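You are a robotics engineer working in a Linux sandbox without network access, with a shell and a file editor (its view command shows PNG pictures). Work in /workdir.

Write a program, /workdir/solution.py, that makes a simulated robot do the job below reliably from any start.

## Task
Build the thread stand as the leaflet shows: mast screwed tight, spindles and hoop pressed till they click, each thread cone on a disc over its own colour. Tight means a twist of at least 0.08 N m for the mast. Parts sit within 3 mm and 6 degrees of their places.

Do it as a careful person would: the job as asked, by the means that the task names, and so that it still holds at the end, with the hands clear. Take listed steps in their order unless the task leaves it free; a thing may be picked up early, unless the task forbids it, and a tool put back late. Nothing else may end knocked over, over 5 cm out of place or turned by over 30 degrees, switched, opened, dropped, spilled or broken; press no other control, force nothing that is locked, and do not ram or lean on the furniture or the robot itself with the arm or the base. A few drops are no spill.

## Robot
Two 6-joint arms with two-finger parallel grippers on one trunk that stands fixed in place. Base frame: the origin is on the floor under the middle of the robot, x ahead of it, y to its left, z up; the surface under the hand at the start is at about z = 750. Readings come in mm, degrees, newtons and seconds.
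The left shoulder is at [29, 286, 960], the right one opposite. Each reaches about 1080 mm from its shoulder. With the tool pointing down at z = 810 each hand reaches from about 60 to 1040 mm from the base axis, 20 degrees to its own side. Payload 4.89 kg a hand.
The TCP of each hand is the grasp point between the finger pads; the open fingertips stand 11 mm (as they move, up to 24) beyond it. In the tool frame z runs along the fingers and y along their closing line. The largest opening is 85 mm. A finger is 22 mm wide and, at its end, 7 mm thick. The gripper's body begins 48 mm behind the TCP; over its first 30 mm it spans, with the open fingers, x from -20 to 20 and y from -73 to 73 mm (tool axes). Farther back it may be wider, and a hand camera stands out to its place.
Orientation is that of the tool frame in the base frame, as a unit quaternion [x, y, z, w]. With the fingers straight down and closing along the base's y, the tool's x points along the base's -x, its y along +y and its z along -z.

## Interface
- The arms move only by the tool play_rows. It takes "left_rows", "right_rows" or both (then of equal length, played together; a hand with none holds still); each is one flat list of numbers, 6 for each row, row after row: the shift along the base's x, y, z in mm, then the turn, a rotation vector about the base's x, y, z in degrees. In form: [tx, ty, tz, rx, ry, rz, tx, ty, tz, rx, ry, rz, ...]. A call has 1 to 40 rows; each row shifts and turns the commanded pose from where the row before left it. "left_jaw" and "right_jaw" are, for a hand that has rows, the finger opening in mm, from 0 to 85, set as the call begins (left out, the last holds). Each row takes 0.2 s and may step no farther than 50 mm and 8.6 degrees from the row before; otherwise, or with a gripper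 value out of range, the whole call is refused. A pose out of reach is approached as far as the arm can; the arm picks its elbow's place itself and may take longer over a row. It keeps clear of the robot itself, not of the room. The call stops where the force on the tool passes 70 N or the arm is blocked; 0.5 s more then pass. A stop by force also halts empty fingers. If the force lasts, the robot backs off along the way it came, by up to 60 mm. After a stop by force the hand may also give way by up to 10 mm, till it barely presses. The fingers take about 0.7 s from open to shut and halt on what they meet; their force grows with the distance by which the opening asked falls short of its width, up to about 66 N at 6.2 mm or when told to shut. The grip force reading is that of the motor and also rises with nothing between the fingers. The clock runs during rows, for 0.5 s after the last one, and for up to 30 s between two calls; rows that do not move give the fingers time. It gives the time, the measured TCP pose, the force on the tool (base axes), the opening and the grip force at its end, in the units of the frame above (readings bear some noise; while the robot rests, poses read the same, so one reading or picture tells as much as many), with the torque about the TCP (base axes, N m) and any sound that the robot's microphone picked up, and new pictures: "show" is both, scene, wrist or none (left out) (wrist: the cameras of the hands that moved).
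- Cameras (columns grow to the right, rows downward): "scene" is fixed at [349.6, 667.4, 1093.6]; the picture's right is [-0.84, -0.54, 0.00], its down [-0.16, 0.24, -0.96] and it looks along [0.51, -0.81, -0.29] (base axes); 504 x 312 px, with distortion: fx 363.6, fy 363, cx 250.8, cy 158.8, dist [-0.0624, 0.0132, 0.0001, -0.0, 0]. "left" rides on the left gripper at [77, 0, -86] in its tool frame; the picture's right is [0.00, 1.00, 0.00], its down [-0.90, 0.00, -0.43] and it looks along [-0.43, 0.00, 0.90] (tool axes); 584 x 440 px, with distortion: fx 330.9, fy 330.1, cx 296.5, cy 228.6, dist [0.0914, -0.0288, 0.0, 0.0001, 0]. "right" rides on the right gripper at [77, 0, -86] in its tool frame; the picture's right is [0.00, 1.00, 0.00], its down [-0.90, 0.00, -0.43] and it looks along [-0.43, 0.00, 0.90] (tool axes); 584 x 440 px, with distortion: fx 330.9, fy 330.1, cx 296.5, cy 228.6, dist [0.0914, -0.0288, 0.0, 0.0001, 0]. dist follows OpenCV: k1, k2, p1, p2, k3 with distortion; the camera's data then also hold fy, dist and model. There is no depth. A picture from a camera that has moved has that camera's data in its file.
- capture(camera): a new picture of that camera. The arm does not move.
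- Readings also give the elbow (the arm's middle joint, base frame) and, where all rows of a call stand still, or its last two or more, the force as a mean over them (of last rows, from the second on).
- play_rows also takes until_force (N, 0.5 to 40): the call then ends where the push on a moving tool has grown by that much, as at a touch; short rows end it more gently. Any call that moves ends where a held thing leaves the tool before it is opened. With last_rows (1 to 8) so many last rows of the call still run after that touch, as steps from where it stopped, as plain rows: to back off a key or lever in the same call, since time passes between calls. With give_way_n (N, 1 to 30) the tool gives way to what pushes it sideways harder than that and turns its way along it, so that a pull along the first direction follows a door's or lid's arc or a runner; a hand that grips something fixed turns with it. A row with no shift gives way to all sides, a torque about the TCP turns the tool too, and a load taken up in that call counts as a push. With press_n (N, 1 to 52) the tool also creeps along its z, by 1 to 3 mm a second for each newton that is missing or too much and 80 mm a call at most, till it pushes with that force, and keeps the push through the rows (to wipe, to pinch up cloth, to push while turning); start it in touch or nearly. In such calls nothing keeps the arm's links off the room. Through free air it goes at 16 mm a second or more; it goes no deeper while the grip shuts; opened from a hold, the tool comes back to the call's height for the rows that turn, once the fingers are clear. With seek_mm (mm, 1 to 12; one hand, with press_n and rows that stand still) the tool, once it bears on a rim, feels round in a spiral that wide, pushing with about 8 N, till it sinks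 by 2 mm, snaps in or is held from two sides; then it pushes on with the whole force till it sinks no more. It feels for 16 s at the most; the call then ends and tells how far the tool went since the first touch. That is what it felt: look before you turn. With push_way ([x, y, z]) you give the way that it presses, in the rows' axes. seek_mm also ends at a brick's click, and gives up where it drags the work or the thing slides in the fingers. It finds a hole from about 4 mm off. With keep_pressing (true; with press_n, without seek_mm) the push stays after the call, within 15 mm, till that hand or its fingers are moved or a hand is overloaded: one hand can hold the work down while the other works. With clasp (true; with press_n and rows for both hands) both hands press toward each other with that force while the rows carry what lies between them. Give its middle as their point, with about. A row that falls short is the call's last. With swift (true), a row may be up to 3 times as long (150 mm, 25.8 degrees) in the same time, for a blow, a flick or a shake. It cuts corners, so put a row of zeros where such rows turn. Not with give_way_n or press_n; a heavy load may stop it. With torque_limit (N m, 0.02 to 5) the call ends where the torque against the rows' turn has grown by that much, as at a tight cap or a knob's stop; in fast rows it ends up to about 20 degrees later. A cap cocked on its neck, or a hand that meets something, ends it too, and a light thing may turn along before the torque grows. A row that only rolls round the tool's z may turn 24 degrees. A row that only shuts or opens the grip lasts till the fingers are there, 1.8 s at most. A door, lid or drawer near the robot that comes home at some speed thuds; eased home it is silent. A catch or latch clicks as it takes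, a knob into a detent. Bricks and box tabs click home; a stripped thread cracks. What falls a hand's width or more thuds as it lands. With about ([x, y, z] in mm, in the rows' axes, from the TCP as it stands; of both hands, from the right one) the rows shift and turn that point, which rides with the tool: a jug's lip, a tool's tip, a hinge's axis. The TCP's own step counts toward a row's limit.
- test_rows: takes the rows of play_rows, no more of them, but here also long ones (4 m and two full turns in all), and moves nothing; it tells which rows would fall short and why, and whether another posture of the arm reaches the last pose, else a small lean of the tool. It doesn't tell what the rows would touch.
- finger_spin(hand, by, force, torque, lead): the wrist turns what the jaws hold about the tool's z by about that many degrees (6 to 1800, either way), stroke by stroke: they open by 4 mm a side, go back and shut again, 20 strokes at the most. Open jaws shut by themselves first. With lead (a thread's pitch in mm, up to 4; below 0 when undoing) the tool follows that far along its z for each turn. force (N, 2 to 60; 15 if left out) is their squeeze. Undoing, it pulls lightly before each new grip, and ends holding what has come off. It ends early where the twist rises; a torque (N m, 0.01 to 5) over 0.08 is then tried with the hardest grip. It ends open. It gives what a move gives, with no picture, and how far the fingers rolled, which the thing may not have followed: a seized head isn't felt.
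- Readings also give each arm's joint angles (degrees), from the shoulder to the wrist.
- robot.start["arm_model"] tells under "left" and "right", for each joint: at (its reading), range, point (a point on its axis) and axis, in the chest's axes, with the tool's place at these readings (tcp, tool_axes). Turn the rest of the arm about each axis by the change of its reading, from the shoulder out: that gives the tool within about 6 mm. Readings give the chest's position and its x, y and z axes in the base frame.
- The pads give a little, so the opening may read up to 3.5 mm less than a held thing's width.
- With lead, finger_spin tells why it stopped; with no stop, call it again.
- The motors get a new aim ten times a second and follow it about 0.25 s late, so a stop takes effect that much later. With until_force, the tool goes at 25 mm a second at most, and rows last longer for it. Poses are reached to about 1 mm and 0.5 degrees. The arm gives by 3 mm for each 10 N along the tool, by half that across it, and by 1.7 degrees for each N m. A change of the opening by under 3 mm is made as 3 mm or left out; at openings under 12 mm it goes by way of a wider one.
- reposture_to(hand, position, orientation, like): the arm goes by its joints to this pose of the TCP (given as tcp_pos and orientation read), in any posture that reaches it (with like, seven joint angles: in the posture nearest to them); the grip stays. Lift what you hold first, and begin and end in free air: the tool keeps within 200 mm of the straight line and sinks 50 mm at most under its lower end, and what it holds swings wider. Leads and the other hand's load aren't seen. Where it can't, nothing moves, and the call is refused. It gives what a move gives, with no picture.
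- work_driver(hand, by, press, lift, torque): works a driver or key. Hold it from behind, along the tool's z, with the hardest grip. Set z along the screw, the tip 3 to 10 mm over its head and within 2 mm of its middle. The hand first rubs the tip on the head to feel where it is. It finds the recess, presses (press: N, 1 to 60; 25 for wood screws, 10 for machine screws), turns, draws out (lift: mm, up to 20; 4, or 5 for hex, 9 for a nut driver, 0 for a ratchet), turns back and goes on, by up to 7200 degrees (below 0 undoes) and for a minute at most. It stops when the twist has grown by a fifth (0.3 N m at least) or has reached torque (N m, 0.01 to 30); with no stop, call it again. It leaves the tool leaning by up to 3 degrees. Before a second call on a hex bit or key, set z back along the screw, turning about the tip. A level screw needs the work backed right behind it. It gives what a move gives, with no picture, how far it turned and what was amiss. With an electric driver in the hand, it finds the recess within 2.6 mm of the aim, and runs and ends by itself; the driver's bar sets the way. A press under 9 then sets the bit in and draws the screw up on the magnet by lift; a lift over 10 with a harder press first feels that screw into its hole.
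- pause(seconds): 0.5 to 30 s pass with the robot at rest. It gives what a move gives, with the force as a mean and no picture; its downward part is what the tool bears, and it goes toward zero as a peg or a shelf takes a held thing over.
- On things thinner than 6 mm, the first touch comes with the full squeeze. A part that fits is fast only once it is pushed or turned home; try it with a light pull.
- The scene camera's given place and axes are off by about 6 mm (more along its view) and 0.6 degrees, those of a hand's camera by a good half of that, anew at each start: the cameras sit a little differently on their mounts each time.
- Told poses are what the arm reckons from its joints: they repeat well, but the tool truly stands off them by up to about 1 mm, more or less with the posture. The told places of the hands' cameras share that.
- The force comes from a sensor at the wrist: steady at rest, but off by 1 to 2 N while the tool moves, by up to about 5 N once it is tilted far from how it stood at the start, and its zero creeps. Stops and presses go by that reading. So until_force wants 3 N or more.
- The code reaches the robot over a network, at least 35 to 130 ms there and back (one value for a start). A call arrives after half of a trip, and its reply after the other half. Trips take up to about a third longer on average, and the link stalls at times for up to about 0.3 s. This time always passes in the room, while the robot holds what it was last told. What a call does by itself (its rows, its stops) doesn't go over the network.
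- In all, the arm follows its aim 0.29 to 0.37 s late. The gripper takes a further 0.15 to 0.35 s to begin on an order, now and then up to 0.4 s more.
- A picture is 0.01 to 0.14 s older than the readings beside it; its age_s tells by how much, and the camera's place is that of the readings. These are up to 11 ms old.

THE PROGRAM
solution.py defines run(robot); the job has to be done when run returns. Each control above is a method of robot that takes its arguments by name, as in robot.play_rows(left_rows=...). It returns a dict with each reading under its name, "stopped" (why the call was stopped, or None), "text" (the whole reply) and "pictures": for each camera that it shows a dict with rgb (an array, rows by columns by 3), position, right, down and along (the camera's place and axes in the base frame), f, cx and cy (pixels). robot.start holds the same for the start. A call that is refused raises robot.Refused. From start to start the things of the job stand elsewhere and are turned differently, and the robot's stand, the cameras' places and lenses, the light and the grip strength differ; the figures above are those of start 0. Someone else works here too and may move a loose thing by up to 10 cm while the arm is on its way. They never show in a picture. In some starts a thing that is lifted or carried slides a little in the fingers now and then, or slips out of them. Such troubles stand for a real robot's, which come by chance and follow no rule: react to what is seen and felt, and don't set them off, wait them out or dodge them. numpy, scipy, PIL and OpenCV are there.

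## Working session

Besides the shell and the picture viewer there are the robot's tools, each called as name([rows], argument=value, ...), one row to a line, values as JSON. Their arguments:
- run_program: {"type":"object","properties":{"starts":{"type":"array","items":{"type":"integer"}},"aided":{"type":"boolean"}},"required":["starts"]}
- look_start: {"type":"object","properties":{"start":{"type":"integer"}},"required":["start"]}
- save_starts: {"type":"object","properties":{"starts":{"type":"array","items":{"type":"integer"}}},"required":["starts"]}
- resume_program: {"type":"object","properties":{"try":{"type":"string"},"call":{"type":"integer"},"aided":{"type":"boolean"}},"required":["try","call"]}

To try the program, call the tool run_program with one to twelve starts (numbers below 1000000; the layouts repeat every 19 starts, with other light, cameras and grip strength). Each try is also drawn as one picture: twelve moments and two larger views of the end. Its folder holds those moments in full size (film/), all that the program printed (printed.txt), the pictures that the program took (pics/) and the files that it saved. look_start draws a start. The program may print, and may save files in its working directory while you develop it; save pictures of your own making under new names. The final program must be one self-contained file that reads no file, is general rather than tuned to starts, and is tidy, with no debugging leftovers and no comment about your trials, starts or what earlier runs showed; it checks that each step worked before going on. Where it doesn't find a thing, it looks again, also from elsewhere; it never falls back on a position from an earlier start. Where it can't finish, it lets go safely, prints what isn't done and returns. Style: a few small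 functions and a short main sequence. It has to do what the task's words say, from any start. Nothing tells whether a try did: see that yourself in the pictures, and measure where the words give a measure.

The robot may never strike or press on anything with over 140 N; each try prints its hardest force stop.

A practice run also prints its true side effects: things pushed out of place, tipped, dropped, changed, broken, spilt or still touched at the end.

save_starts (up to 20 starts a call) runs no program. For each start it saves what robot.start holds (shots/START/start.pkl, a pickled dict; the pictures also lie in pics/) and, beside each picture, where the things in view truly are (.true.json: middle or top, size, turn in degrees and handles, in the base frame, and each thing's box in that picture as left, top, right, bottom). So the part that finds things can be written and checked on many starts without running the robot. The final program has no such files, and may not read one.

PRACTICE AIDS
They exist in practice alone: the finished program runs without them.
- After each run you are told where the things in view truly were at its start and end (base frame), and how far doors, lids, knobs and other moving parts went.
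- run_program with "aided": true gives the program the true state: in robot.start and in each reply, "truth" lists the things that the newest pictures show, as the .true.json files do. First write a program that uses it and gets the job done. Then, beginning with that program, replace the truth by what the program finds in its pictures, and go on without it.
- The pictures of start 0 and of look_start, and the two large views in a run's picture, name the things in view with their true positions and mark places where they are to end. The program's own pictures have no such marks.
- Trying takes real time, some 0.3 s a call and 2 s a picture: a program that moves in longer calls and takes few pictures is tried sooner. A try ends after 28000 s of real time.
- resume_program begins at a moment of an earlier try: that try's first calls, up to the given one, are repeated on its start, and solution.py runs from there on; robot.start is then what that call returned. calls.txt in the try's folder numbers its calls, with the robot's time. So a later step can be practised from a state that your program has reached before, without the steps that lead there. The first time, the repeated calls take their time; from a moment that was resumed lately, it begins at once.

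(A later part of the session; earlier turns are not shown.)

```bash
cd /workdir; cat src/f_job.py
```

```text
# ---------------------------------------------------------------- knowing where things are

CAMERA, SIGHT = np.array([77, 0, -86]), unit(np.array([-.43, 0, .9]))
COUNTS = {MAST: 1, SPINDLE: 6, DISC: 6, CONE: 6, HOOP: 1}


class Work:
    """The arms, the base, the parts mounted on it (in its axes) and the loose parts.

    layout holds x and y of points on the job's things as first seen. blocked are tool poses that the
    hand could not get to, and missed are parts that it went for in vain.
    """

    def __init__(self, robot):
        self.arms = [Arm(robot, 'right'), Arm(robot, 'left')]
        self.busy, self.base, self.layout = self.arms[0], None, None
        self.mounted, self.loose, self.blocked, self.missed = [], [], [], []

    def parts(self):
        return [part.carried(self.base.pose) for part in self.mounted] + self.loose

    def known(self):
        """What need not be found: the parts, and what twice turned out not to be there."""
        return self.parts() + [part for part in self.missed if sum(overlap(part, other) for other in self.missed) > 1]

    def missing(self, shape):
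        return COUNTS[shape] - sum(part.shape is shape for part in self.mounted + self.loose)

    def has_clicked(self):
        return any(arm.clicked for arm in self.arms)

    def other(self, arm):
        return self.arms[arm is self.arms[0]]

    def nearest_arm(self, place):
        return min(self.arms, key=lambda arm: np.linalg.norm(arm.shoulder - place))

    def cloud(self, without=None):
        """Points on the things that a hand has to keep clear of."""
        if self.base is None:
            return np.zeros((1, 3))
        sockets = [self.base.points(circle(socket + 27 * UP, 10, 8)[0]) for socket in SOCKETS]
        return np.vstack(sockets + [part.cloud() for part in [self.base] + self.parts() if part is not without])

    def park(self, arm):
        place = np.array([500, arm.shoulder[1], 1080])
        if np.linalg.norm(arm.pose[0] - place) > 10:
            arm.travel((place, pointing(0)), self.cloud())

    def go(self, arm, pose, jaw=None):
        """Takes a hand to a pose. The other gets out of its way, unless it holds something out."""
        other = self.other(arm)
        if not other.load:
            self.park(other)
        self.busy = arm
        arm.travel(pose, np.vstack([self.cloud(), other.cloud()]), jaw)

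    def view(self, arm, target, heading, pitch, distance):
        """A picture of a place from a heading, pitch degrees off the vertical, from that distance or where there is room."""
        tools = pointing(np.full(10, heading), pitch - 25.5)
        places = target - tools.apply(CAMERA + np.outer(distance + 20 * np.arange(10), SIGHT))
        places = np.array([arm.within_reach(pose)[0] for pose in zip(places, tools)])
        nearest = np.argmax(np.minimum(arm.room(places, tools, 85, self.cloud(), arm.load), 30))
        return self.look_from(arm, (places[nearest], tools[nearest]))

    def look_from(self, arm, pose):
        self.go(arm, arm.within_reach(pose), None if arm.load else 85)
        return arm.look()

    def views(self, arm, centre):
        target = np.array([centre[0] + 30, centre[1], 790])
        return [self.view(arm, target, *way) for way in ((-45, 35, 370), (0, 18, 390), (45, 35, 370))]


def check_base(work, arm, view, base):
    """Fits the base anew in a picture, near where it is thought to be; False if it is not there."""
    view = view.without([part.carried(base.pose) for part in work.mounted] + ([arm.held] if arm.load else []))
    base = refine(Part(BASE, [*base.foot[:2], TABLE], base.rotation), [view], freedom(3, 3, 0, 0, 0, 1), (6, 4, 2.5, 1.5))
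    if is_seen(base, [view], BASE.match):
        work.base = base
    return work.base is base


def seek_base(work, arm):
    """Looks for the base from one place after another; it keeps the turn that its colours give it."""
    last = work.base or Part(BASE, [780, 0, TABLE])
    for shift, heading in (((0, 0), 0), ((0, 120), 30), ((0, -120), -30), ((130, 0), 0), ((-130, 0), 0)):
        view = work.view(arm, last.foot + [*shift, 0], heading, 28, 440)
        if check_base(work, arm, view, find_base(view, last.rotation)):
            if arm.colours is not None:
                work.base = max((work.base.turned(angle) for angle in range(0, 360, 60)),
                                key=lambda base: (tint(patch_colours(base, [view])) * tint(arm.colours)).sum())
            return
    raise Trouble('the base is nowhere to be seen')


def measure_base(work, arm, is_near):
    """Calibrates the arm's camera on the base: from all round or, when it is near, by rolling the hand above it."""
    seek_base(work, arm)
    if is_near:
        poses = [(work.base.foot + height * UP, pointing(way * heading)) for height, way in ((260, 1), (150, -1)) for heading in (-120, 0, 120)]
        views = [work.look_from(arm, pose) for pose in poses]
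    else:
        views = [work.view(arm, work.base.foot + 10 * level(heading), heading, pitch, distance)
                 for heading, pitch, distance in ((-90, 25.5, 350), (-20, 45, 400), (20, 10, 330), (90, 25.5, 350))]
    base, mount = calibrate(work.base, arm.mount, views, .1 if is_near else 1)
    if not all(is_seen(base, [view], BASE.match) for view in views):
        raise Trouble('the base cannot be measured')
    work.base, arm.mount, arm.colours = base, mount, patch_colours(base, views)


def find_lying(work, arm, shape, views, centre):
    """Takes a close look from all sides at whatever may be a missing rod that lies round a place."""
    tall = [part for part in work.parts() if part.shape.height > 50 and lean(part.axis) < 45]
    for rod in lying_rods(shape, [view.without(tall) for view in views], centre) if work.missing(shape) else []:
        if work.missing(shape) and not any(overlap(rod, part) for part in work.known()):
            close = [work.view(arm, rod.middle, *way, 270).without(tall) for way in ((-70, 30), (0, 45), (0, 8), (70, 30))]
            work.loose += borne_out([settle_rod(rod, close)], close, work.known())


def search(work, shapes, place):
    """Looks at a place, and then at others ever farther off, till all loose parts of these shapes are known."""
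    others = work.base.foot + grid([-100, 120], [-440, -220, 0, 220, 440], [0])
    for centre in [place, *sorted(others, key=lambda other: np.linalg.norm(other - place))]:
        if not any(map(work.missing, shapes)):
            return
        arm = work.nearest_arm(centre)
        views = work.views(arm, centre)
        for shape in filter(work.missing, shapes):
            sockets = [Part(SPINDLE, work.base.points(socket)) for socket in SOCKETS if shape is SPINDLE]
            work.loose += find_parts(shape, views, centre, work.missing(shape), work.known() + sockets, arm.colours)
        for shape in set(shapes) & set(RODS):
            find_lying(work, arm, shape, views, centre)
    work.missed = []


def survey(work):
    """Finds the parts on both sides of the base."""
    search(work, [DISC, CONE], work.base.foot + [-60, 235, 0])
    search(work, [MAST, SPINDLE, HOOP], work.base.foot + [-60, -225, 0])
    work.layout = work.cloud()[:, :2]


# ---------------------------------------------------------------- choosing grasps

def tool_for(part, held, angle=0):
    """The tool pose that brings a held part to where part is, turned about its axis by an angle."""
    tool = part.rotation * spin(angle) * held.rotation.inv()
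    return part.foot - tool.apply(held.foot), tool


def overhang(work, places, tools, opening):
    """How far the low parts of the hand stand out beyond the job's things, where there may be others."""
    x, y, z = np.moveaxis(places[..., None] + tools.as_matrix() @ lattice(hand_boxes(opening)).T, 1, 0)
    low, high = work.layout.min(0), work.layout.max(0)
    beyond = np.max([x - high[0] - 25, y - high[1] + 10, low[1] - y + 10, 0 * x], 0)
    return np.minimum(beyond, np.maximum(TABLE + 140 - z, 0) * 2).max(1)


def awkwardness(work, arm, poses, opening, cloud, rise):
    """For each pose a cost that is infinite if it, or the way up from it, is out of reach or has no room."""
    places, tools = poses
    cost = np.abs(heading_of(tools)) / 60 + lean(-tools.apply(UP)) / 8 + overhang(work, places, tools, opening) / 2
    for place, tool in work.blocked:
        apart = np.min([(tools * (tool * spin(flip)).inv()).magnitude() for flip in (0, 180)], 0)
        cost += 40 * np.exp(-(apart / .6) ** 2) * (np.linalg.norm(places - place, axis=1) < 50)
    able = arm.reaches(places, tools) & arm.reaches(places + rise * UP, tools)
    if able.any():
        room = arm.room(places[able], tools[able], opening, cloud)
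        cost[able] += np.where(room > 1, 2 * np.maximum(12 - room, 0), np.inf)
    return np.where(able, cost, np.inf)


def best_grasp(work, arm, part, grip, tilt, cloud, play=PLAY):
    """The cost of the best grasp at a height on a part, with the fingers so tilted to its axis, and the part in that grasp."""
    shape = part.shape
    tools = swing(part.axis) * pointing(np.degrees(np.arctan2(*part.axis[1::-1])) + np.arange(0, 360, 15), tilt)
    fingers, tip = tools.apply(UP), fingertip(shape.width)
    places = part.foot + grip * part.axis - (tip - min(12, grip - 1)) * fingers
    tips = grid([-11, 11], [-shape.width / 2 - 9, shape.width / 2 + 9], [tip])
    sunk = part.cloud()[:, 2].min() + 1 - places[:, 2] - (tools.as_matrix()[:, 2] @ tips.T).min(1)
    shallow = np.maximum(sunk, 0) / np.maximum(-fingers[:, 2], .1)
    places -= shallow[:, None] * fingers
    cost = np.where(shallow < min(12, grip - 1) - 1, shallow, np.inf)
    cost += awkwardness(work, arm, (places, tools), shape.width + play, cloud, 50)
    best = np.argmin(cost)
    return cost[best], part.carried(inverse((places[best], tools[best])))


def best_placing(work, arm, held, goal, cloud, opening=None):
    """The cost of the best way to bring a held part to a goal, and the tool's pose for it."""
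    places, tools = tool_for(goal, held, np.arange(0., 360, held.shape.period))
    opening = held.shape.width + PLAY if opening is None else opening
    cost = awkwardness(work, arm, (places, tools), opening, cloud, held.shape.entry + 25)
    best = np.argmin(cost)
    return cost[best], (places[best], tools[best])


def resting(work, seat):
    return seat.raised(seat.shape.rest).carried(work.base.pose)


def held_out(work, arm, held):
    """Where an arm holds a part out for the other to take it by its top, so that both hands lean alike."""
    axis = turn([arm.sign * (180 - lean(held.axis)) / 2, 0, 0]).apply(UP)
    return Part(held.shape, [work.base.foot[0] - 60, 0, 1020] - axis * held.shape.height / 2, swing(axis))


def plan(work, part, seat):
    """The arm and the grasp that suit best to take a part, and whether it is then handed over; or None."""
    shape, cloud, best = part.shape, work.cloud(without=part), (np.inf, None)
    grasps = [(tilt / 2, shape.grip, tilt) for tilt in (0, 8, 16, 25, 35, 45)]
    grasps += [(10 + 3 * k + abs(tilt - 90) / 5, waist, tilt) for k, waist in enumerate(shape.waists) for tilt in (90, 75, 105, 118)
               if lean(part.axis) > 25]
    for (cost, grip, tilt), way, arm in itertools.product(sorted(grasps), (1, -1), work.arms):
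        by_side = tilt > 45
        cost += 10 * (arm is not work.nearest_arm(part.foot))
        if cost < best[0]:
            grasping, held = best_grasp(work, arm, part, grip, way * tilt, cloud)
            cost += grasping
        if cost < best[0]:
            cost += best_placing(work, arm, held, held_out(work, arm, held) if by_side else resting(work, seat), cloud)[0]
            best = min(best, (cost, (arm, held, by_side)), key=lambda option: option[0])
    return best[1]


# ---------------------------------------------------------------- taking and placing

def recheck(part, view, radius):
    """The part as a close picture shows it, within a radius of where it was."""
    feet = part.foot + np.pad(spots_round(np.zeros(2), radius, 1), ((0, 0), (0, 1)))
    score = scores(part.shape, feet, np.tile(part.axis, (len(feet), 1)), [view]) - .01 * np.linalg.norm(feet - part.foot, axis=1)
    seen = refine(Part(part.shape, feet[np.argmax(score)], part.rotation, part.colour), [view], freedom(2, 2, 0, 0, 0, 0), (2.5, 1.5))
    if not is_seen(seen, [view]):
        raise Trouble(f'the {part.shape.name} is not where it was')
    return seen


def take(work, arm, part, held):
    """Grips a loose part as planned and lifts it."""
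    work.go(arm, backed(tool_for(part, held), 70), part.shape.width + PLAY)
    work.loose.remove(part)
    work.missed.append(Part(part.shape, *part.pose))
    part = recheck(part, arm.look(), 9)
    pose = tool_for(part, held)
    arm.follow([backed(pose, 62), pose], 4.5, until_force=5)
    if np.linalg.norm(arm.pose[0] - pose[0]) > (9 if lean(part.axis) > 70 else 3):
        work.blocked.append(pose)
        work.missed.pop()
        raise Trouble(f'the hand met something on its way to the {part.shape.name}')
    arm.grip(recheck(part, arm.look(), 3).carried(inverse(arm.pose)))
    work.missed.pop()
    arm.move(raised(arm.pose, 44), step=20)


def has_slid(arm, view):
    return fit_load(arm.load, [view.riding()])[1] > .12


def measure_load(work, arm):
    """Finds out how the load sits in the fingers, from pictures against several backgrounds."""
    views = []
    for height in (50, 80, 110):
        work.go(arm, arm.within_reach(raised(arm.origin, height)))
        views.append(arm.look().riding())
    arm.load = fit_load(arm.load, views)[0]


def hand_over(work, giver):
    """Passes a part that is held by its side to the other hand, which takes it by its top."""
    taker, shape = work.other(giver), giver.load.shape
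    work.go(giver, best_placing(work, giver, giver.load, held_out(work, giver, giver.load), work.cloud())[1])
    for play in (2.5 * PLAY, 1.7 * PLAY, PLAY):
        cost, held = best_grasp(work, taker, giver.held, shape.grip, 0, np.vstack([work.cloud(), giver.cloud()]), play)
        if cost < np.inf:
            break
    work.go(taker, backed(tool_for(giver.held, held), 110), shape.width + play)
    if cost == np.inf or taker.feel(tool_for(giver.held, held)):
        raise Trouble(f'the {shape.name} cannot be handed over')
    taker.grip(held)
    giver.let_go(110)
    measure_load(work, taker)
    return taker


def lay_aside(work, rod):
    """Lifts a rod out of a tight place by its upper half and lays it down where there is most room."""
    cloud, ways = work.cloud(without=rod), grid(rod.shape.height * np.array([.6, .7, .82, .94]), [90, -90, 65, -65, 115, -115])
    options = [(*best_grasp(work, arm, rod, *way, cloud), arm) for arm in work.arms for way in ways]
    cost, held, arm = min(options, key=lambda option: option[0])
    if cost == np.inf:
        return
    take(work, arm, rod, held)
    spots = grid(*(np.arange(low + 60, high - 60, 15) for low, high in zip(work.layout.min(0), work.layout.max(0))))
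    room = np.linalg.norm(spots[:, None] - np.vstack([work.layout, cloud[:, :2]]), axis=2).min(1)
    places = np.c_[spots, np.full(len(spots), TABLE + 50)] + arm.pose[0] - arm.held.middle
    pose = places[np.argmax(room * arm.reaches(places, Rot.concatenate([arm.pose[1]] * len(places))))], arm.pose[1]
    work.go(arm, pose)
    arm.feel(raised(pose, -50))
    arm.let_go()
    raise Trouble(f'the {rod.shape.name} had to be laid aside')


def fetch(work, seat):
    """Takes up a part for a seat, first one that lies on the base, then one that stands near; gives the arm that holds it."""
    for arm in work.arms:
        arm.clicked = False
    parts = [part for part in work.loose if part.shape is seat.shape and part.colour == seat.colour]
    for part in sorted(parts, key=lambda part: (np.linalg.norm(part.middle - work.base.middle) > 130, part.foot[0] + 20 * lean(part.axis))):
        choice = plan(work, part, seat)
        if choice:
            arm, held, by_side = choice
            take(work, arm, part, held)
            if by_side:
                return hand_over(work, arm)
            if has_slid(arm, arm.look()):
                measure_load(work, arm)
            return arm
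        if part.shape in RODS and lean(part.axis) > 45:
            lay_aside(work, part)
    raise Trouble(f'there is no {seat.shape.name} to be had')


def hover(work, arm, seat, is_measured):
    """Brings the load just over its seat, checks load and base, and gives the tool pose at which it will rest."""
    shape = seat.shape
    cost, pose = best_placing(work, arm, arm.load, resting(work, seat), work.cloud())
    if cost == np.inf:
        raise Trouble(f'there is no room to put the {shape.name} on')
    work.go(arm, raised(pose, shape.entry - shape.rest + 20))
    view, expected = arm.look(), resting(work, seat)
    if not is_measured and has_slid(arm, view):
        raise Trouble(f'the {shape.name} has slid in the fingers')
    if not check_base(work, arm, view, work.base):
        seek_base(work, arm)
        raise Trouble('the base has moved')
    return tool_for(resting(work, seat), expected.carried(inverse(pose)))


def thread_bites(arm):
    """Gives the mast a part of a turn and tries it with a light pull."""
    about = (arm.held.foot - arm.pose[0]).tolist()
    arm.play([[0, 0, -1, 0, 0, 0]] + [[0, 0, -.03, 0, 0, -8]] * 15 + [[0] * 6] * 2, about=about)
    return arm.feel(raised(arm.pose, 7), step=1.5, force=9)


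def is_caught(arm):
    """Whether the load's foot is held from both sides, as in a hole."""
    side, forces = arm.pose[1].apply([0, 1, 0]), []
    for shift in (3 * side + UP, -6 * side, 3 * side - UP):
        arm.play([np.r_[shift, 0, 0, 0], *np.zeros((2, 6))])
        forces.append(arm.read('ft_force') @ side)
    return forces[1] - forces[0] > 4


def lower(arm, rest):
    """Lowers the load from just over its seat till it rests there; True if it is on."""
    shape, unloaded = arm.load.shape, arm.read('ft_force')
    above = shape.entry - shape.rest
    arm.move(raised(rest, above + 7), raised(rest, above + 6))
    for _ in range(3):
        touched = arm.feel(raised(rest, -6), step=3 if above < 20 else 4.5)
        height = arm.pose[0][2] - rest[0][2]
        arm.relax(unloaded)
        if not 12 < height < above - 10:
            break
        rest = np.r_[arm.pose[0][:2], rest[0][2]], rest[1]
    if shape is MAST:
        return touched and height < 6 and thread_bites(arm)
    if shape in (SPINDLE, HOOP) and touched:
        arm.press(.45 * float(arm.read('finger_force')))
        return arm.clicked or (is_caught(arm) if shape is SPINDLE else arm.pose[0][2] - rest[0][2] < 5)
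    return height < 12 and (touched or shape is DISC)


def put_on(work, arm, seat):
    """Sets the load on its seat and lets go. Where that fails it tries a little to each side, then measures the load.

    What slips out right over its seat counts as mounted until that is checked.
    """
    for attempt, (radius, count) in enumerate([(1.5, 4), (1.5, 4), (3, 8), (2, 6)]):
        try:
            if attempt:
                measure_load(work, arm)
            rest = hover(work, arm, seat, attempt > 0)
            unloaded = arm.read('ft_force')
            if any(lower(arm, (rest[0] + shift, rest[1])) for shift in [0, *circle(0, radius, count)[0]]):
                arm.relax(unloaded)
                work.mounted.append(seat)
                return arm.let_go()
            arm.move(raised(rest, seat.shape.entry - seat.shape.rest + 20))
        except Trouble as trouble:
            if not arm.load:
                if seat not in work.mounted and np.hypot(*(arm.pose[0] - resting(work, seat).foot)[:2]) < 20:
                    work.mounted.append(seat)
                raise
            print(f'Trouble: {trouble}.')
    raise Trouble(f'the {seat.shape.name} does not go on')


def press_home(work, arm, seat):
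    """Presses on a part's top with shut fingers, unless it has clicked, till it does; False if it is not there."""
    if work.has_clicked():
        return True
    pusher = Part(DISC, (fingertip(0) + seat.shape.height) * UP, pointing(0).inv())
    pose = best_placing(work, arm, pusher, resting(work, seat).raised(4), work.cloud(), 0)[1]
    work.go(arm, raised(pose, 20), 0)
    for force in (30, 41, 52, 52):
        if not arm.feel(raised(pose, -seat.shape.rest - 8), step=3):
            return False
        arm.press(force, rock=1.5)
        arm.move(raised(pose, 30 if arm.clicked else 3))
        if arm.clicked:
            return True
    raise Trouble(f'the {seat.shape.name} does not click')


def screw_tight(work, arm, seat):
    """Takes the mast from straight above and turns it till it is tight; False if it is not there."""
    pose = resting(work, seat).foot + 160 * UP, pointing(0)
    work.go(arm, raised(pose, 70), MAST.width + PLAY)
    if arm.feel(pose):
        raise Trouble('the hand met something on its way to the mast')
    arm.jaw(MAST.width - 8)
    if arm.opening < MAST.width - 5:
        return False
    for _ in range(6):
        arm.reply = arm.call('finger_spin', hand=arm.side, by=1800, force=20, torque=.13, lead=1.25)
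        if 'torque' in (arm.reply['stopped'] or ''):
            arm.let_go()
            return True
    raise Trouble('the mast does not get tight')


def is_on(work, arm, seat):
    """Whether a picture from here, or else pictures from all round, show the part on its seat."""
    def shows(views):
        return is_seen(refine(seat.carried(work.base.pose), views, freedom(1, 1, 1, 1, 1, 0)), views)

    return shows([arm.look()]) or shows(work.views(arm, work.base.foot - [30, 0, 0]))


def mount(work, seat):
    """Brings a part to its seat, unless it is there already, and makes sure of it."""
    if seat not in work.mounted:
        put_on(work, fetch(work, seat), seat)
    make_sure = {MAST: screw_tight, SPINDLE: press_home, HOOP: press_home}.get(seat.shape, is_on)
    if not make_sure(work, work.busy, seat):
        work.mounted.remove(seat)
        raise Trouble(f'the {seat.shape.name} is not on its seat')


def draw_base_near(work):
    """Slides the base toward the robot, by its boss or its mast, till both hands can work on it from straight above."""
    height, width = (188, MAST.width) if work.mounted else (41, BASE.width)
    for _ in range(3):
        base, arm = work.base, work.nearest_arm(work.base.foot)
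        way = max(base.foot[0] - x - np.sqrt(800 ** 2 - (base.foot[1] - y) ** 2) for x, y, _ in (arm.shoulder for arm in work.arms))
        if way < 12:
            return
        heading = -60 * arm.sign
        poses = [(base.foot + (height + tilt / 5) * UP - tilt / 4 * level(heading), pointing(heading, tilt)) for tilt in range(0, 25, 4)]
        pose = next((pose for pose in poses if arm.reaches(*raised(pose, 20))), poses[-1])
        work.go(arm, backed(pose, 70), width + PLAY)
        if check_base(work, arm, arm.look(), base) and not arm.feel(pose):
            arm.jaw(width - 8)
            arm.move((pose[0] - [way, 0, 0], pose[1]), step=12)
            work.base = base.moved(np.r_[-way, 0, 0, 0, 0, 0])
        arm.let_go()
        seek_base(work, arm)


# ---------------------------------------------------------------- the job

def seats(work):
    """The seats in the base's axes, in the leaflet's order. The hoop's spokes point at red and every second patch."""
    red = int(np.argmax(tint(work.arms[0].colours) @ [1, -1, -1]))
    tipped = {part.colour: lean(part.axis) for part in work.loose}
    ring = [Part(shape, socket + height * UP) for shape, height in ((SPINDLE, 16), (DISC, 31)) for socket in SOCKETS]
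    cones = [Part(CONE, SOCKETS[k] + 41 * UP, colour=k) for k in sorted(range(6), key=lambda k: tipped.get(k, 180))]
    return [Part(MAST, 28 * UP), *ring, *cones, Part(HOOP, 198 * UP, spin(60. * red))]


def free_hands(work):
    """Sets down what a hand holds where it was taken, and draws the hands back."""
    for arm in sorted(work.arms, key=lambda arm: bool(arm.load)):
        if arm.load:
            work.go(arm, raised(arm.origin, 50))
            arm.feel(raised(arm.origin, -2))
        if arm.load or arm is work.busy:
            arm.let_go()


def take_stock(work, seat):
    """After a mishap: finds the base and, if the seat is still empty, the loose parts of its shape anew."""
    place = work.busy.pose[0] * [1, 1, 0] + TABLE * UP
    seek_base(work, work.nearest_arm(work.base.foot))
    if seat not in work.mounted:
        work.loose = [part for part in work.loose if part.shape is not seat.shape or np.linalg.norm(part.foot - place) > 150]
        search(work, [seat.shape], place)
        draw_base_near(work)


def withdraw(work):
    free_hands(work)
    for arm in work.arms:
        work.park(arm)


def insist(work, step, *args):
    """Does a step; where it goes wrong, clears up and does it again. False if it never works."""
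    for attempt in range(8):
        try:
            if attempt:
                free_hands(work)
            if attempt and step is mount:
                take_stock(work, *args)
            step(work, *args)
            return True
        except Trouble as trouble:
            print(f'Trouble: {trouble}.')
    return False


def prepare(work):
    """Calibrates the cameras, finds everything and brings the base within easy reach."""
    right, left = work.arms
    steps = [(measure_base, right, False), (measure_base, left, False), (survey,), (draw_base_near,),
             (measure_base, left, True), (measure_base, right, True)]
    return all(insist(work, *step) for step in steps)


def run(robot):
    work = Work(robot)
    if prepare(work):
        left = list(itertools.dropwhile(lambda seat: insist(work, mount, seat), seats(work)))
        print(f'Not mounted: {", ".join(seat.shape.name for seat in left)}.' if left else 'The stand is built.')
    else:
        print('Nothing is mounted: the base could not be made ready.')
    insist(work, withdraw)
```

```bash
cd /workdir; cat dev/harness.py; cat dev/stub.py; cat dev/conf.json; cat dev/build.sh; ls dev; nproc; df -h . | tail -1
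```

```text
"""dev only: runs stand.py with a log of calls and of what the functions found"""
import sys, time, traceback, pickle, json, numpy as np
import stand as S
np.set_printoptions(precision=1,suppress=True,linewidth=200,floatmode='fixed')
LOG=open('log.txt','w'); STATE={'truth':[],'n':0,'t':0}
def say(*a): print(*a,file=LOG,flush=True)
def P(p):
    if p is None: return 'None'
    e=''
    T=[t for t in STATE['truth'] if p.shape.name in t['name'].split()[-1]]
    if T:
        c=p.middle if p.shape is not S.BASE else p.foot+[0,0,18]
        d=min((c-t['centre'] for t in T),key=np.linalg.norm); e=' err%s'%d
    return '%s%s%s l%.0f h%.0f%s'%(p.shape.name,'' if p.colour is None else p.colour,p.foot,S.lean(p.axis),S.heading_of(p.rotation*S.pointing(0)),e)
def sections(p,vs): return [round(float(S.scores(p.shape,p.foot[None],p.axis[None],vs,k,'fine')[0]),2) for k in p.shape.ends]+([round(float(S.ridge_scores(p.shape,[p.middle],[p.axis],.7*p.shape.height,vs)[0]),2)] if p.shape in S.RODS else [])
CONF=json.load(open('/workdir/dev/conf.json'))
class Bot:
    def play_rows(s,**kw):
        """dev only: lets the load fall on purpose in the middle of a carry"""
        h='left' if 'left_rows' in kw else 'right'; arm=[a for a in STATE['work'].arms if a.side==h][0]; rows=kw[h+'_rows']; play=s.__getattr__('play_rows')
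        if arm.load and sys._getframe(5).f_code.co_name=='travel' and sys._getframe(7).f_code.co_name=='hover' and len(rows)>36:
            name=arm.load.shape.name; s.count[name]=s.count.get(name,0)+1
            if s.count[name] in s.drops.get(name,()):
                k=int(s.rng.integers(1,len(rows)//6-1)); say('INJECT',name,k,len(rows)//6)
                play(**{h+'_rows':rows[:6*k]}); play(**{h+'_rows':rows[6*k:6*k+6]+[0.]*12,h+'_jaw':arm.load.shape.width+10})
                r=play(**{h+'_rows':[0.]*30,h+'_jaw':max(arm.load.shape.width-10,0)}); return {**r,'stopped':'the held thing left the tool'}
        return play(**kw)
    def __init__(s,r):
        s.rng=np.random.default_rng(int(sum(r.start['right_tcp_pos'])*10+sum(r.start['chest position'])*100)+CONF.get('seed',0)); s.count={}
        s.drops={k:[int(x) for x in s.rng.choice(np.arange(1,v[1]+1),v[0],replace=False)] for k,v in CONF.get('drop',{}).items()}; s.r=r; s.start=r.start; s.Refused=r.Refused; STATE['truth']=r.start.get('truth',[]); STATE['last']=r.start
    def __getattr__(s,name):
        def call(**kw):
            r=out=getattr(s.r,name)(**kw); STATE['n']+=1
            if name=='capture': r={**STATE['last'],**r,'text':''}
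            STATE['t']=r['clock']; STATE['last']=r
            if r.get('truth'): STATE['truth']=r['truth']
            h=kw.get('hand') or kw.get('camera') or ('left' if 'left_rows' in kw else 'right')
            if h=='scene': return r
            opts={k.split('_',1)[1] if k.startswith(h) else k:(len(v)//6 if k.endswith('rows') else round(v,1) if isinstance(v,float) else v) for k,v in kw.items() if k not in('hand','camera','about','push_way')}
            lines=[l[:260] for l in r['text'].split('\n') if l and not l.startswith(('left_','right_','chest','clock','truth','pictures','left joints','right joints')) and 'joints allow' not in l and 'stops so far' not in l]
            R=S.Rot.from_quat(r[h+'_orientation'])
            if name!='capture': say('  #%d t%.0f %s %s'%(STATE['n'],r['clock'],h[0],name[:4]),' '.join('%s=%s'%x for x in opts.items()),np.array(r[h+'_tcp_pos']),'h%.0f l%.0f'%(S.heading_of(R),S.lean(-R.apply(S.UP))),'F',np.array(r[h+'_ft_force']),'Mz',r[h+'_moment'][2],'w',r[h+'_grip_width'],r[h+'_finger_force'],lines or '')
            if name=='capture':
                say('  #%d picture'%STATE['n']); json.dump({'tcp':r[h+'_tcp_pos'],'q':r[h+'_orientation'],'w':r[h+'_grip_width'],'truth':r.get('truth',[]),'mount':[a.mount.tolist() for a in STATE['work'].arms if a.side==h][0]},open('c%03d.json'%STATE['n'],'w'))
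            return out
        return call
def spy(name,show):
    f=getattr(S,name,None)
    if f is None: return
    def g(*a,**k):
        t=time.process_time(); out=f(*a,**k); t=time.process_time()-t
        try: say(name,show(out,*a),'(%.1fs)'%t if t>.5 else '')
        except Exception as e: say(name,'?',repr(e))
        return out
    setattr(S,name,g)
def run(robot,main=None):
    W=S.Work.__init__
    def init(s,r): W(s,r); STATE['work']=s
    S.Work.__init__=init
    L=lambda p,vs:' m%.2f'%S.likeness(p.outline,vs)
    spy('calibrate',lambda o,b,m,vs,d:P(o[0])+' '+str(np.round(o[1],2).tolist())+''.join(L(o[0],[v]) for v in vs))
    spy('find_parts',lambda o,sh,vs,c,n,*a:'%s %d/%d\n     '%(sh.name,len(o),n)+'\n     '.join(P(p)+L(p,vs)+(str(sections(p,vs)) if sh.height>100 else '') for p in o))
    spy('lying_rods',lambda o,sh,vs,c:' | '.join(P(p) for p in o))
    spy('settle_rod',lambda o,r,vs:P(o)+L(o,vs)+str(sections(o,vs))+' axis%s'%np.round(o.axis,2).tolist())
    spy('plan',lambda o,w,p,g:P(p)+' -> '+('None' if o is None else o[0].side+' held '+str(o[1].foot)+' t%.0f'%(180-S.lean(o[1].axis))+' side'*o[2]))
    spy('recheck',lambda o,p,v,r:P(o)+' d%s'%(o.foot-p.foot)[:2]+L(o,[v]))
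    spy('fit_load',lambda o,l,vs:'n%d gain %.2f d%s sw%.1f '%(len(vs),o[1],o[0].foot-l.foot,(o[0].rotation*l.rotation.inv()).as_rotvec(degrees=True)[1])+str(sections(o[0],vs))+' '+P(o[0].carried(vs[-1].pose)))
    spy('check_base',lambda o,w,a,v,b:str(o)+' '+P(w.base)+L(w.base,[v]))
    spy('hover',lambda o,*a:'rest %s'%o[0])
    spy('is_real',lambda o,p,vs:'%s'%o if 0 else 1/0) if 0 else None
    spy('thread_bites',lambda o,*a:o)
    spy('is_caught',lambda o,*a:o)
    seats=S.seats; S.seats=lambda w:[x for x in seats(w) if x.shape.name in CONF.get('shapes',[x.shape.name])]
    spy('lower',lambda o,*a:o)
    spy('is_on',lambda o,*a:o)
    seen=S.is_seen
    def is_seen(p,vs,*a):
        o=seen(p,vs,*a); who=sys._getframe(1).f_code.co_name; up=sys._getframe(2).f_code.co_name
        if who=='shows' or (not o and who in('recheck','check_base','<genexpr>') and up!='detect'): say('is_seen',o,P(p),L(p,vs),sections(p,vs))
        if who=='shows' and p.shape in(S.DISC,S.CONE):
            w=STATE['work']; E=[x.carried(w.base.pose) for x in seats(w) if x.shape is p.shape and not any(np.linalg.norm(x.foot-m.foot)<1 for m in w.mounted)]
            say('EMPTY',p.shape.name,len(vs),'true %.2f'%S.likeness(p.outline,vs),' '.join('%.2f'%S.likeness(S.refine(x,vs,S.freedom(1,1,1,1,1,0)).outline,vs) for x in E))
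        return o
    S.is_seen=is_seen
    def loud(*a):
        say('PRINT',*a); print('t%.0f'%STATE['t'],*a)
    S.print=loud
    t=time.time()
    try: (main or globals().get(CONF.get('main','')) or S.run)(Bot(robot))
    except Exception: say(traceback.format_exc()); print(traceback.format_exc()[-300:])
    say('END real %.0f cpu %.0f sim %.0f'%(time.time()-t,time.process_time(),STATE['t']))

def dataset(robot):
    """drops rods on purpose round the base and takes pictures of them"""
    work=S.Work(robot); rng=robot.rng; S.prepare(work); seats=S.seats(work); notes=[]
    def drop(seat):
        arm=S.fetch(work,seat); pose=S.best_placing(work,arm,arm.load,S.resting(work,seat),work.cloud())[1]
        t=rng.uniform(.25,.95); a=arm.pose; b=S.raised(pose,seat.shape.entry-seat.shape.rest+20); p=a[0]*(1-t)+b[0]*t; p[2]=max(a[0][2],b[0][2])+rng.uniform(0,25)
        if np.hypot(*(p-work.base.foot)[:2])<60 and work.mounted: p[2]+=100
        work.go(arm,(p,a[1])); w=arm.load.shape.width; arm.load=None
        arm.play([[*(S.unit(b[0]-a[0])*[15,15,0]),0,0,0]]*3,w+14); arm.move(S.raised(arm.pose,90)); return p
    def record(kind,centre):
        arm=work.nearest_arm(centre); n=STATE['n']; work.views(arm,centre); notes.append({'kind':kind,'centre':list(map(float,centre)),'from':n,'to':STATE['n'],'base':[*map(float,work.base.foot),float(S.heading_of(work.base.rotation*S.pointing(0)))]})
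    def close(kind,m):
        arm=work.nearest_arm(m); n=STATE['n']
        for h,p in ((-70,30),(0,45),(0,8),(70,30)): work.view(arm,m,h,p,270)
        notes.append({'kind':kind,'centre':list(map(float,m)),'from':n,'to':STATE['n']})
    with_mast=rng.uniform()<.6
    if with_mast: S.insist(work,S.mount,seats[0])
    else:
        p=drop(seats[0]); record('mast',p*[1,1,0]+[0,0,750])
        for r in S.lying_rods(S.MAST,work.views(work.busy,p*[1,1,0]+[0,0,750]),p*[1,1,0]+[0,0,750])[:1]: close('mastclose',r.middle)
    for k in rng.choice(6,3,replace=False):
        try: p=drop(seats[1+k]); record('far',p*[1,1,0]+[0,0,750])
        except S.Trouble as e: say('PRINT',e); S.free_hands(work)
    record('far',work.base.foot+[-60,-110,0]); record('far',work.base.foot+[-100,0,0])
    for t in [t for t in STATE['truth'] if t['name']=='spindle' and t['tilt']>20]: close('close',np.array(t['centre'])+rng.normal(0,5,3))
    json.dump(notes,open('notes.json','w'))
import sys; sys.path.insert(0,'/workdir/dev')
from harness import run
{"shapes":["mast","spindle"],"drop":{"spindle":[2,5],"mast":[1,1]},"seed":1}
cd /workdir/src && cat $(ls [a-z]_*.py) > /workdir/dev/stand.py
__pycache__
arm0.py
build.sh
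conf.json
e1.py
e2.py
e3.py
e4.py
e5.py
e6.py
fit0.py
harness.py
keep
lg
m1.py
m2.py
m3.py
m4.py
m5.py
m6.py
m7.py
m8.py
m9.py
mock.py
p1.py
py
r1.py
r2.py
r3.py
r4.py
r5.py
r6.py
r7.py
r8.py
sheet.py
stand.py
stub.py
t1.py
t2.py
t3.py
tr
tv.py
v
vt.py
2
/dev/vda        252G  6.3G   75G   8% /
```

```bash
cd /workdir; grep -h "left the tool" runs/0*/log.txt | grep -v "^PRINT" | cut -c1-330 | tail -40; grep -c "left the tool" runs/0*/log.txt | grep -v ":0"
```

```text
go[723.5 148.9 922.1] l t=70 [721.9 149.5 890.1] F [-0.2, 0.0, -0.3] M [0.0, -0.03, -0.01] w 0.0 34.0 ['stopped in row 3 (left hand): the held thing left the tool; the commanded pose is now the measured one']
  #51 t136 r play rows=5 [ 885.1 -300.3  968.3] h5 l0 F [-0.2  0.3  0.1] Mz 0.02 w 8.8 0.1 ["right joints allow a turn about the tool's z of: [180.0, -170.0]", 'stopped in row 5 (right hand): the held thing left the tool; the commanded pose is now the measured one']
  #54 t142 r play rows=17 [814.6  14.9 969.2] h-1 l0 F [ 0.2 -0.5  0.0] Mz 0.01 w 6.8 0.1 ["right joints allow a turn about the tool's z of: [150.0, -190.0]", 'stopped in row 6 (right hand): the held thing left the tool; the commanded pose is now the measured one']
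  #113 t289 r play rows=18 [734.3  15.0 920.8] h-47 l1 F [-0.4  0.5  0.4] Mz 0.0 w 0.0 33.8 ['stopped in row 7 (right hand): the held thing left the tool; the commanded pose is now the measured one']
  #251 t717 l play rows=28 [ 701.3  104.0 1012.5] h30 l6 F [0.5 1.0 1.5] Mz 0.01 w 32.5 0.0 ['heard: thud', 'stopped in row 13 (left hand): the held thing left the tool; the commanded pose is now the measured one']
  #263 t765 l play rows=32 [613.7 326.6 950.3] h-35 l8 F [ 0.6 -0.1 -0.3] Mz 0.02 w 31.5 0.1 ['stopped in row 5 (left hand): the held thing left the tool; the commanded pose is now the measured one']
  #123 t499 r play rows=28 [678.9 119.4 895.5] h-111 l0 F [ 0.3 -0.3  3.7] Mz 0.0 w 0.0 39.5 ['stopped in row 27 (right hand): the held thing left the tool; the commanded pose is now the measured one']
  #111 t463 r play rows=13 [685.4 -31.9 894.3] h28 l0 F [-0.3 -0.2  0.4] Mz 0.0 w 0.0 44.8 ['stopped in row 6 (right hand): the held thing left the tool; the commanded pose is now the measured one']
  #397 t1144 l play rows=5 [756.5 182.6 866.3] h-1 l0 F [ 0.2 -0.4 -0.7] Mz 0.0 w 23.6 0.1 ['stopped in row 5 (left hand): the held thing left the tool; the commanded pose is now the measured one']
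  #112 t455 r play rows=22 [681.9  38.4 945.9] h112 l1 F [ 0.4 -0.4 -0.7] Mz 0.01 w 0.0 38.0 ['heard: thud', 'stopped in row 18 (right hand): the held thing left the tool; the commanded pose is now the measured one']
  #145 t542 r play rows=13 [ 701.2 -200.2  894.4] h-82 l0 F [ 0.5 -0.1  0.1] Mz 0.02 w 0.0 50.8 ['stopped in row 5 (right hand): the held thing left the tool; the commanded pose is now the measured one']
  #314 t1001 l play rows=5 [699.0 311.4 826.0] h92 l21 F [-0.1  0.3 -0.7] Mz 0.01 w 31.7 0.0 ['stopped in row 5 (left hand): the held thing left the tool; the commanded pose is now the measured one']
  #140 t499 r play rows=18 [ 673.8 -124.7  895.1] h-14 l0 F [ 0.5  0.3 -1.0] Mz 0.02 w 0.0 35.1 ['stopped in row 7 (right hand): the held thing left the tool; the commanded pose is now the measured one']
  #311 t912 l play rows=5 [833.3 247.6 865.5] h4 l8 F [0.1 0.7 1.2] Mz -0.04 w 23.9 0.0 ['stopped in row 5 (left hand): the held thing left the tool; the commanded pose is now the measured one']
  #211 t718 r play rows=16 [728.1  82.8 892.1] h-43 l0 F [0.1 0.1 0.0] Mz -0.01 w 0.0 41.8 ['stopped in row 16 (right hand): the held thing left the tool; the commanded pose is now the measured one']
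  #164 t631 r play rows=5 [ 791.5 -202.9  894.9] h83 l0 F [-0.1 -0.5  0.0] Mz -0.01 w 0.0 58.7 ['stopped in row 5 (right hand): the held thing left the tool; the commanded pose is now the measured one']
  #82 t209 r play rows=13 [701.1  61.9 945.5] h-2 l0 F [-0.6 -0.3  0.3] Mz 0.01 w 0.0 50.4 ['stopped in row 12 (right hand): the held thing left the tool; the commanded pose is now the measured one']
  #519 t1398 r play rows=9 [567.1 -89.1 894.7] h33 l0 F [-0.2 -0.5  0.4] Mz 0.0 w 0.0 43.6 ['stopped in row 9 (right hand): the held thing left the tool; the commanded pose is now the measured one']
  #571 t1605 r play rows=19 [657.3 -37.1 894.9] h42 l1 F [ 0.2 -1.1 -1.1] Mz 0.01 w 0.0 29.5 ['stopped in row 10 (right hand): the held thing left the tool; the commanded pose is now the measured one']
  #327 t651 r play rows=9 [ 825.9 -152.2  947.0] h-6 l0 F [-0.9 -1.1 -0.9] Mz 0.02 w 0.0 33.9 ['stopped in row 8 (right hand): the held thing left the tool; the commanded pose is now the measured one']
runs/010_start32/log.txt:1
runs/012_start22/log.txt:1
runs/012_start25/log.txt:1
runs/013_start30/log.txt:1
runs/014_start41/log.txt:1
runs/017_start58/log.txt:1
runs/017_start61/log.txt:1
runs/017_start64/log.txt:2
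runs/017_start67/log.txt:1
runs/017_start70/log.txt:1
runs/017_start73/log.txt:1
runs/018_start62/log.txt:1
runs/018_start66/log.txt:1
runs/019_start68/log.txt:1
runs/019_start74/log.txt:1
runs/019_start75/log.txt:1
runs/019_start77/log.txt:2
runs/021_start80/log.txt:1
runs/022_start106/log.txt:1
runs/022_start107/log.txt:2
runs/022_start110/log.txt:1
runs/022_start112/log.txt:1
runs/022_start113/log.txt:1
runs/022_start96/log.txt:1
runs/022_start97/log.txt:1
runs/022_start99/log.txt:2
```

```bash
cd /workdir; cat dev/v; cat dev/tv.py; cat dev/keep; ls runs | tail -40; ls keep | head -30
```

```text
#!/usr/bin/env python3
# v RUN|path pattern [nth] [before] [after] [width]: log context
import sys,re,glob,os
f=sys.argv[1]; f=f if os.path.exists(f) else sorted(glob.glob('/workdir/runs/'+f+'/log.txt'))[-1]
L=open(f).read().split('\n'); a=[int(x) for x in sys.argv[3:]]+[0,7,0,170][len(sys.argv)-3:]
k=[i for i,l in enumerate(L) if re.search(sys.argv[2],l)][a[0]]
for l in L[max(k-a[1],0):k+1+a[2]]:
    l=re.sub(r' +',' ',l).replace(' play ',' ').replace('the force on the tool changed by as much as was asked','touch').replace('until_force','uf').replace(' (left hand)','').replace(' (right hand)','')
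    l=re.sub(r'; the commanded pose is now the measured one','',l); l=re.sub(r' Mz \S+','',l).replace('[ ','[').replace('stopped in row','row')
    if l.endswith('picture'): print(l.split()[0],end=' '); continue
    print(l[:a[3]])
import sys; sys.path.insert(0,'/workdir/dev')
import json, glob, time, os, numpy as np, cv2
import stand as S
from stand import *
np.set_printoptions(precision=2,suppress=True,linewidth=170)
def pic(path):
    d=json.load(open(path+'.json')); d['rgb']=cv2.imread(path+'.png')[:,:,::-1].copy()
    for k in ('position','right','down','along'): d[k]=np.array(d[k])
    return d
def cap(run,n,mount=None):
    """the view of capture call n of a run"""
    run=glob.glob('/workdir/runs/'+run+'*')[0] if not run.startswith('/') else run
    cs=sorted(glob.glob(run+'/c[0-9]*.json'),key=lambda f:int(os.path.basename(f)[1:-5])); ps=sorted([p for p in glob.glob(run.replace('/runs/','/keep/')+'/pics/*.png') if not os.path.basename(p).startswith('000')],key=lambda f:int(os.path.basename(f).split('_')[0]))
    f=run+'/c%03d.json'%n; c=json.load(open(f)); d=pic(ps[cs.index(f)][:-4]); pose=(np.array(c['tcp']),Rot.from_quat(c['q']))
    v=View(d,pose,min(max(c['w'],0),85),np.array(c['mount']) if mount is None else mount); v.pose=pose; v.truth=c['truth']; v.w=c['w']
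    return v
def draw(v,parts=(),sc=2,box=None,mask=False,crop=None):
    im=np.clip(v.image*1.25,0,255)
    if mask: im[v.free<.5]=im[v.free<.5]*.7+[70,0,0]
    im=cv2.resize(im.astype(np.uint8),None,fx=sc,fy=sc,interpolation=cv2.INTER_CUBIC); U=[]
    for p in parts:
        P,T,s=p.outline(v.eye) if hasattr(p,'outline') else p
        uv=(v.project(P[s])+.5)*sc-.5; U.append(uv)
        for q in uv:
            if np.abs(q).max()<1e4: cv2.circle(im,(int(round(q[0]*8)),int(round(q[1]*8))),8,(0,255,255),-1,cv2.LINE_AA,3)
    if crop: x0,y0,x1,y1=[int(c*sc) for c in crop]; return im[y0:y1,x0:x1]
    if box and U:
        uv=np.vstack(U); lo=np.maximum(uv.min(0)-box,0).astype(int); hi=np.maximum(uv.max(0)+box,lo+2).astype(int); im=im[lo[1]:hi[1],lo[0]:hi[0]]
    return im
def tile(ims,cols=None):
    cols=cols or len(ims); h=max(i.shape[0] for i in ims); w=max(i.shape[1] for i in ims)
    ims=[cv2.copyMakeBorder(i,0,h-i.shape[0],0,w-i.shape[1],0) if i.size else np.zeros((h,w,3),np.uint8) for i in ims]
    while len(ims)%cols: ims.append(np.zeros_like(ims[0]))
    return np.vstack([np.hstack(ims[i:i+cols]) for i in range(0,len(ims),cols)])
def save(im,n='a'): cv2.imwrite('/workdir/tmp/%s.png'%n,np.ascontiguousarray(im[:,:,::-1]))
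#!/bin/sh
# keep RUNPREFIX: copies the pictures of these runs to /workdir/keep
for d in /workdir/runs/$1*; do n=$(basename $d); mkdir -p /workdir/keep/$n; cp -r $d/pics /workdir/keep/$n/; done; du -sh /workdir/keep
016_start47
017_start58
017_start59
017_start61
017_start64
017_start67
017_start70
017_start71
017_start73
018_start57
018_start60
018_start62
018_start63
018_start65
018_start66
019_start68
019_start69
019_start72
019_start74
019_start75
019_start77
020_start69
021_start76
021_start78
021_start80
021_start82
021_start84
021_start86
021_start88
021_start90
021_start92
021_start94
022_start106
022_start107
022_start110
022_start112
022_start113
022_start96
022_start97
022_start99
021_start76
021_start78
021_start80
021_start82
021_start84
021_start86
021_start88
021_start90
021_start92
021_start94
022_start106
022_start107
022_start110
022_start112
022_start113
022_start96
022_start97
022_start99
```

```bash
cd /workdir; dev/v 022_start99 "left the tool" 0 6 14 200; echo ------; dev/v 022_start99 "left the tool" 1 6 10 200; grep -n "PRINT\|INJECT" runs/022_start99/log.txt | head -30
```

```text
#81 fit_load n1 gain 0.01 d[5.1 -0.5 1.4] sw2.3 [0.85, 0.17, 0.5] mast[830.8 -151.9 800.5] l2 h0 (0.8s)
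INJECT mast 5 13
 #82 t203 r rows=5 [802.7 -98.1 944.7] h0 l0 F [-1.2 -0.5 -1.1] w 16.1 45.4 
 #83 t205 r rows=3 jaw=25.6 [784.9 -71.8 945.6] h0 l0 F [-0.6 -0.8 0.0] w 25.6 0.2 
 #84 t207 r rows=5 jaw=5.6 [784.9 -71.9 945.6] h0 l0 F [-0.5 -0.9 -0.1] w 16.1 43.5 
PRINT Trouble: the right hand did not get to its place: the held thing left the tool.
 #85 t209 r rows=8 [836.0 -150.8 946.7] h-0 l1 F [-1.2 0.5 -1.3] w 16.1 43.7 
#86  #87 t211 r rows=6 [836.2 -152.3 977.7] h-0 l0 F [-0.6 0.1 -0.9] w 16.1 43.4 
#88  #89 t213 r rows=6 [836.4 -150.8 1007.0] h-0 l0 F [-0.5 -0.2 -1.1] w 16.1 43.5 
#90 fit_load n3 gain 0.00 d[1.1 0.0 -1.5] sw0.5 [0.14, 0.06, 0.55] mast[834.5 -150.1 869.3] l1 h0 (2.3s)
 #91 t219 r rows=14 [700.6 62.0 960.9] h1 l2 F [-0.5 1.0 30.3] w 15.6 43.6 
#92 check_base True base[700.0 60.4 750.0] l0 h-8 err[0.0 -1.6 0.0] m0.80 
hover rest [700.2 60.4 923.7] 
 #93 t221 r rows=6 [701.3 63.1 932.9] h2 l1 F [-1.4 5.2 34.6] w 16.1 43.3 
 #94 t224 r uf=5 rows=8 [701.1 61.4 920.0] h1 l1 F [-0.4 -0.9 0.4] w 15.6 42.6 ["row 8: touch; the commanded pose now lies on the row's line, as far along as the tool got"]
 #95 t225 r rows=3 [701.5 61.8 919.9] h1 l1 F [-1.9 -1.2 20.4] w 15.6 42.4 
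------
 #323 t645 r uf=5 rows=8 [766.8 -46.2 934.3] h-6 l0 F [-1.1 -0.5 1.3] w 16.1 46.0 ["row 3: touch; the commanded pose now lies on the row's line, as far along as the tool got"]
lower False 
 #324 t647 r rows=6 [767.7 -48.4 934.0] h-6 l0 F [-0.7 0.6 5.2] w 16.1 45.9 
 #325 t648 r uf=5 rows=7 [767.8 -48.3 934.1] h-6 l0 F [-0.5 -0.3 -0.3] w 16.1 45.5 ["row 3: touch; the commanded pose now lies on the row's line, as far along as the tool got"]
lower False 
 #326 t649 r rows=3 [767.2 -47.3 944.5] h-6 l0 F [-1.1 -0.8 -1.2] w 16.1 45.8 
 #327 t651 r rows=9 [825.9 -152.2 947.0] h-6 l0 F [-0.9 -1.1 -0.9] w 0.0 33.9 ['row 8: the held thing left the tool']
PRINT Trouble: the mast slipped out of the fingers.
 #328 t653 r rows=6 jaw=16.0 [825.9 -152.3 947.1] h-6 l0 F [-0.9 -0.9 -0.2] w 16.1 0.1 
 #329 t655 r rows=6 [825.8 -152.3 1016.9] h-6 l0 F [-0.9 -1.1 -0.3] w 16.1 0.2 
 #330 t658 r rows=13 jaw=85.0 [642.3 -46.9 1055.9] h-0 l2 F [-0.9 -0.8 -0.8] w 85.2 0.1 
#331 check_base True base[771.7 -45.4 750.0] l0 h-9 err[5.7 -0.4 -12.0] m0.63 
 #332 t662 r rows=13 jaw=85.0 [769.0 -65.8 1021.1] h-45 l10 F [-0.6 -0.6 -0.4] w 85.2 0.2 
#333  #334 t666 r rows=14 jaw=85.0 [799.9 -151.9 1065.2] h0 l7 F [-0.9 -0.5 -0.5] w 85.2 0.1 
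#335 121:INJECT mast 5 13
125:PRINT Trouble: the right hand did not get to its place: the held thing left the tool.
184:PRINT Trouble: the base has moved.
218:PRINT Trouble: the mast does not go on.
392:PRINT Trouble: the mast does not go on.
468:PRINT Trouble: the mast slipped out of the fingers.
723:PRINT Trouble: there is no mast to be had.
971:PRINT Trouble: there is no mast to be had.
1219:PRINT Trouble: there is no mast to be had.
1476:PRINT Trouble: there is no mast to be had.
1733:PRINT Trouble: there is no mast to be had.
1734:PRINT Not mounted: mast, spindle, spindle, spindle, spindle, spindle, spindle.
```

```bash
cd /workdir; for f in runs/01[6-9]*/log.txt runs/02*/log.txt; do echo $f $(tail -1 $f) $(grep -c PRINT $f); done; ls runs/019_start68 | grep -v "^c[0-9]"
```

```text
runs/017_start58/log.txt END real 2529 cpu 110 sim 1368 4
runs/017_start59/log.txt END real 2873 cpu 176 sim 1832 7
runs/017_start61/log.txt END real 2025 cpu 87 sim 1265 1
runs/017_start64/log.txt END real 2323 cpu 104 sim 1414 4
runs/017_start67/log.txt END real 1163 cpu 51 sim 782 9
runs/017_start70/log.txt END real 1924 cpu 92 sim 1191 2
runs/017_start71/log.txt END real 2116 cpu 97 sim 1308 3
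runs/017_start73/log.txt END real 2660 cpu 171 sim 1751 18
runs/018_start57/log.txt END real 2050 cpu 99 sim 1166 0
runs/018_start60/log.txt END real 1768 cpu 96 sim 1080 0
runs/018_start62/log.txt END real 2234 cpu 226 sim 1388 2
runs/018_start63/log.txt END real 1800 cpu 95 sim 1110 0
runs/018_start65/log.txt END real 1832 cpu 106 sim 1171 0
runs/018_start66/log.txt END real 1881 cpu 100 sim 1192 1
runs/019_start68/log.txt END real 1635 cpu 167 sim 1155 5
runs/019_start69/log.txt END real 1833 cpu 177 sim 1254 6
runs/019_start72/log.txt END real 1334 cpu 144 sim 955 4
runs/019_start74/log.txt END real 1259 cpu 123 sim 886 5
runs/019_start75/log.txt END real 1791 cpu 272 sim 1389 10
runs/019_start77/log.txt END real 1557 cpu 159 sim 1072 7
runs/021_start76/log.txt END real 546 cpu 26 sim 562 0
runs/021_start78/log.txt END real 532 cpu 28 sim 557 0
runs/021_start80/log.txt END real 780 cpu 48 sim 843 5
runs/021_start82/log.txt END real 425 cpu 28 sim 425 0
runs/021_start84/log.txt END real 391 cpu 30 sim 397 0
runs/021_start86/log.txt END real 558 cpu 26 sim 585 0
runs/021_start88/log.txt END real 373 cpu 29 sim 379 0
runs/021_start90/log.txt END real 541 cpu 26 sim 556 0
runs/021_start92/log.txt END real 397 cpu 27 sim 427 0
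runs/021_start94/log.txt END real 522 cpu 25 sim 524 0
runs/022_start106/log.txt END real 780 cpu 41 sim 698 4
runs/022_start107/log.txt END real 1674 cpu 168 sim 1596 9
runs/022_start110/log.txt END real 1742 cpu 137 sim 1499 14
runs/022_start112/log.txt END real 983 cpu 64 sim 861 6
runs/022_start113/log.txt END real 8911 cpu 1752 sim 9443 14
runs/022_start96/log.txt END real 1510 cpu 137 sim 1427 9
runs/022_start97/log.txt END real 5927 cpu 1018 sim 6087 16
runs/022_start99/log.txt END real 3576 cpu 704 sim 3413 11
calls.txt
film.png
log.txt
printed.txt
solution.py
```

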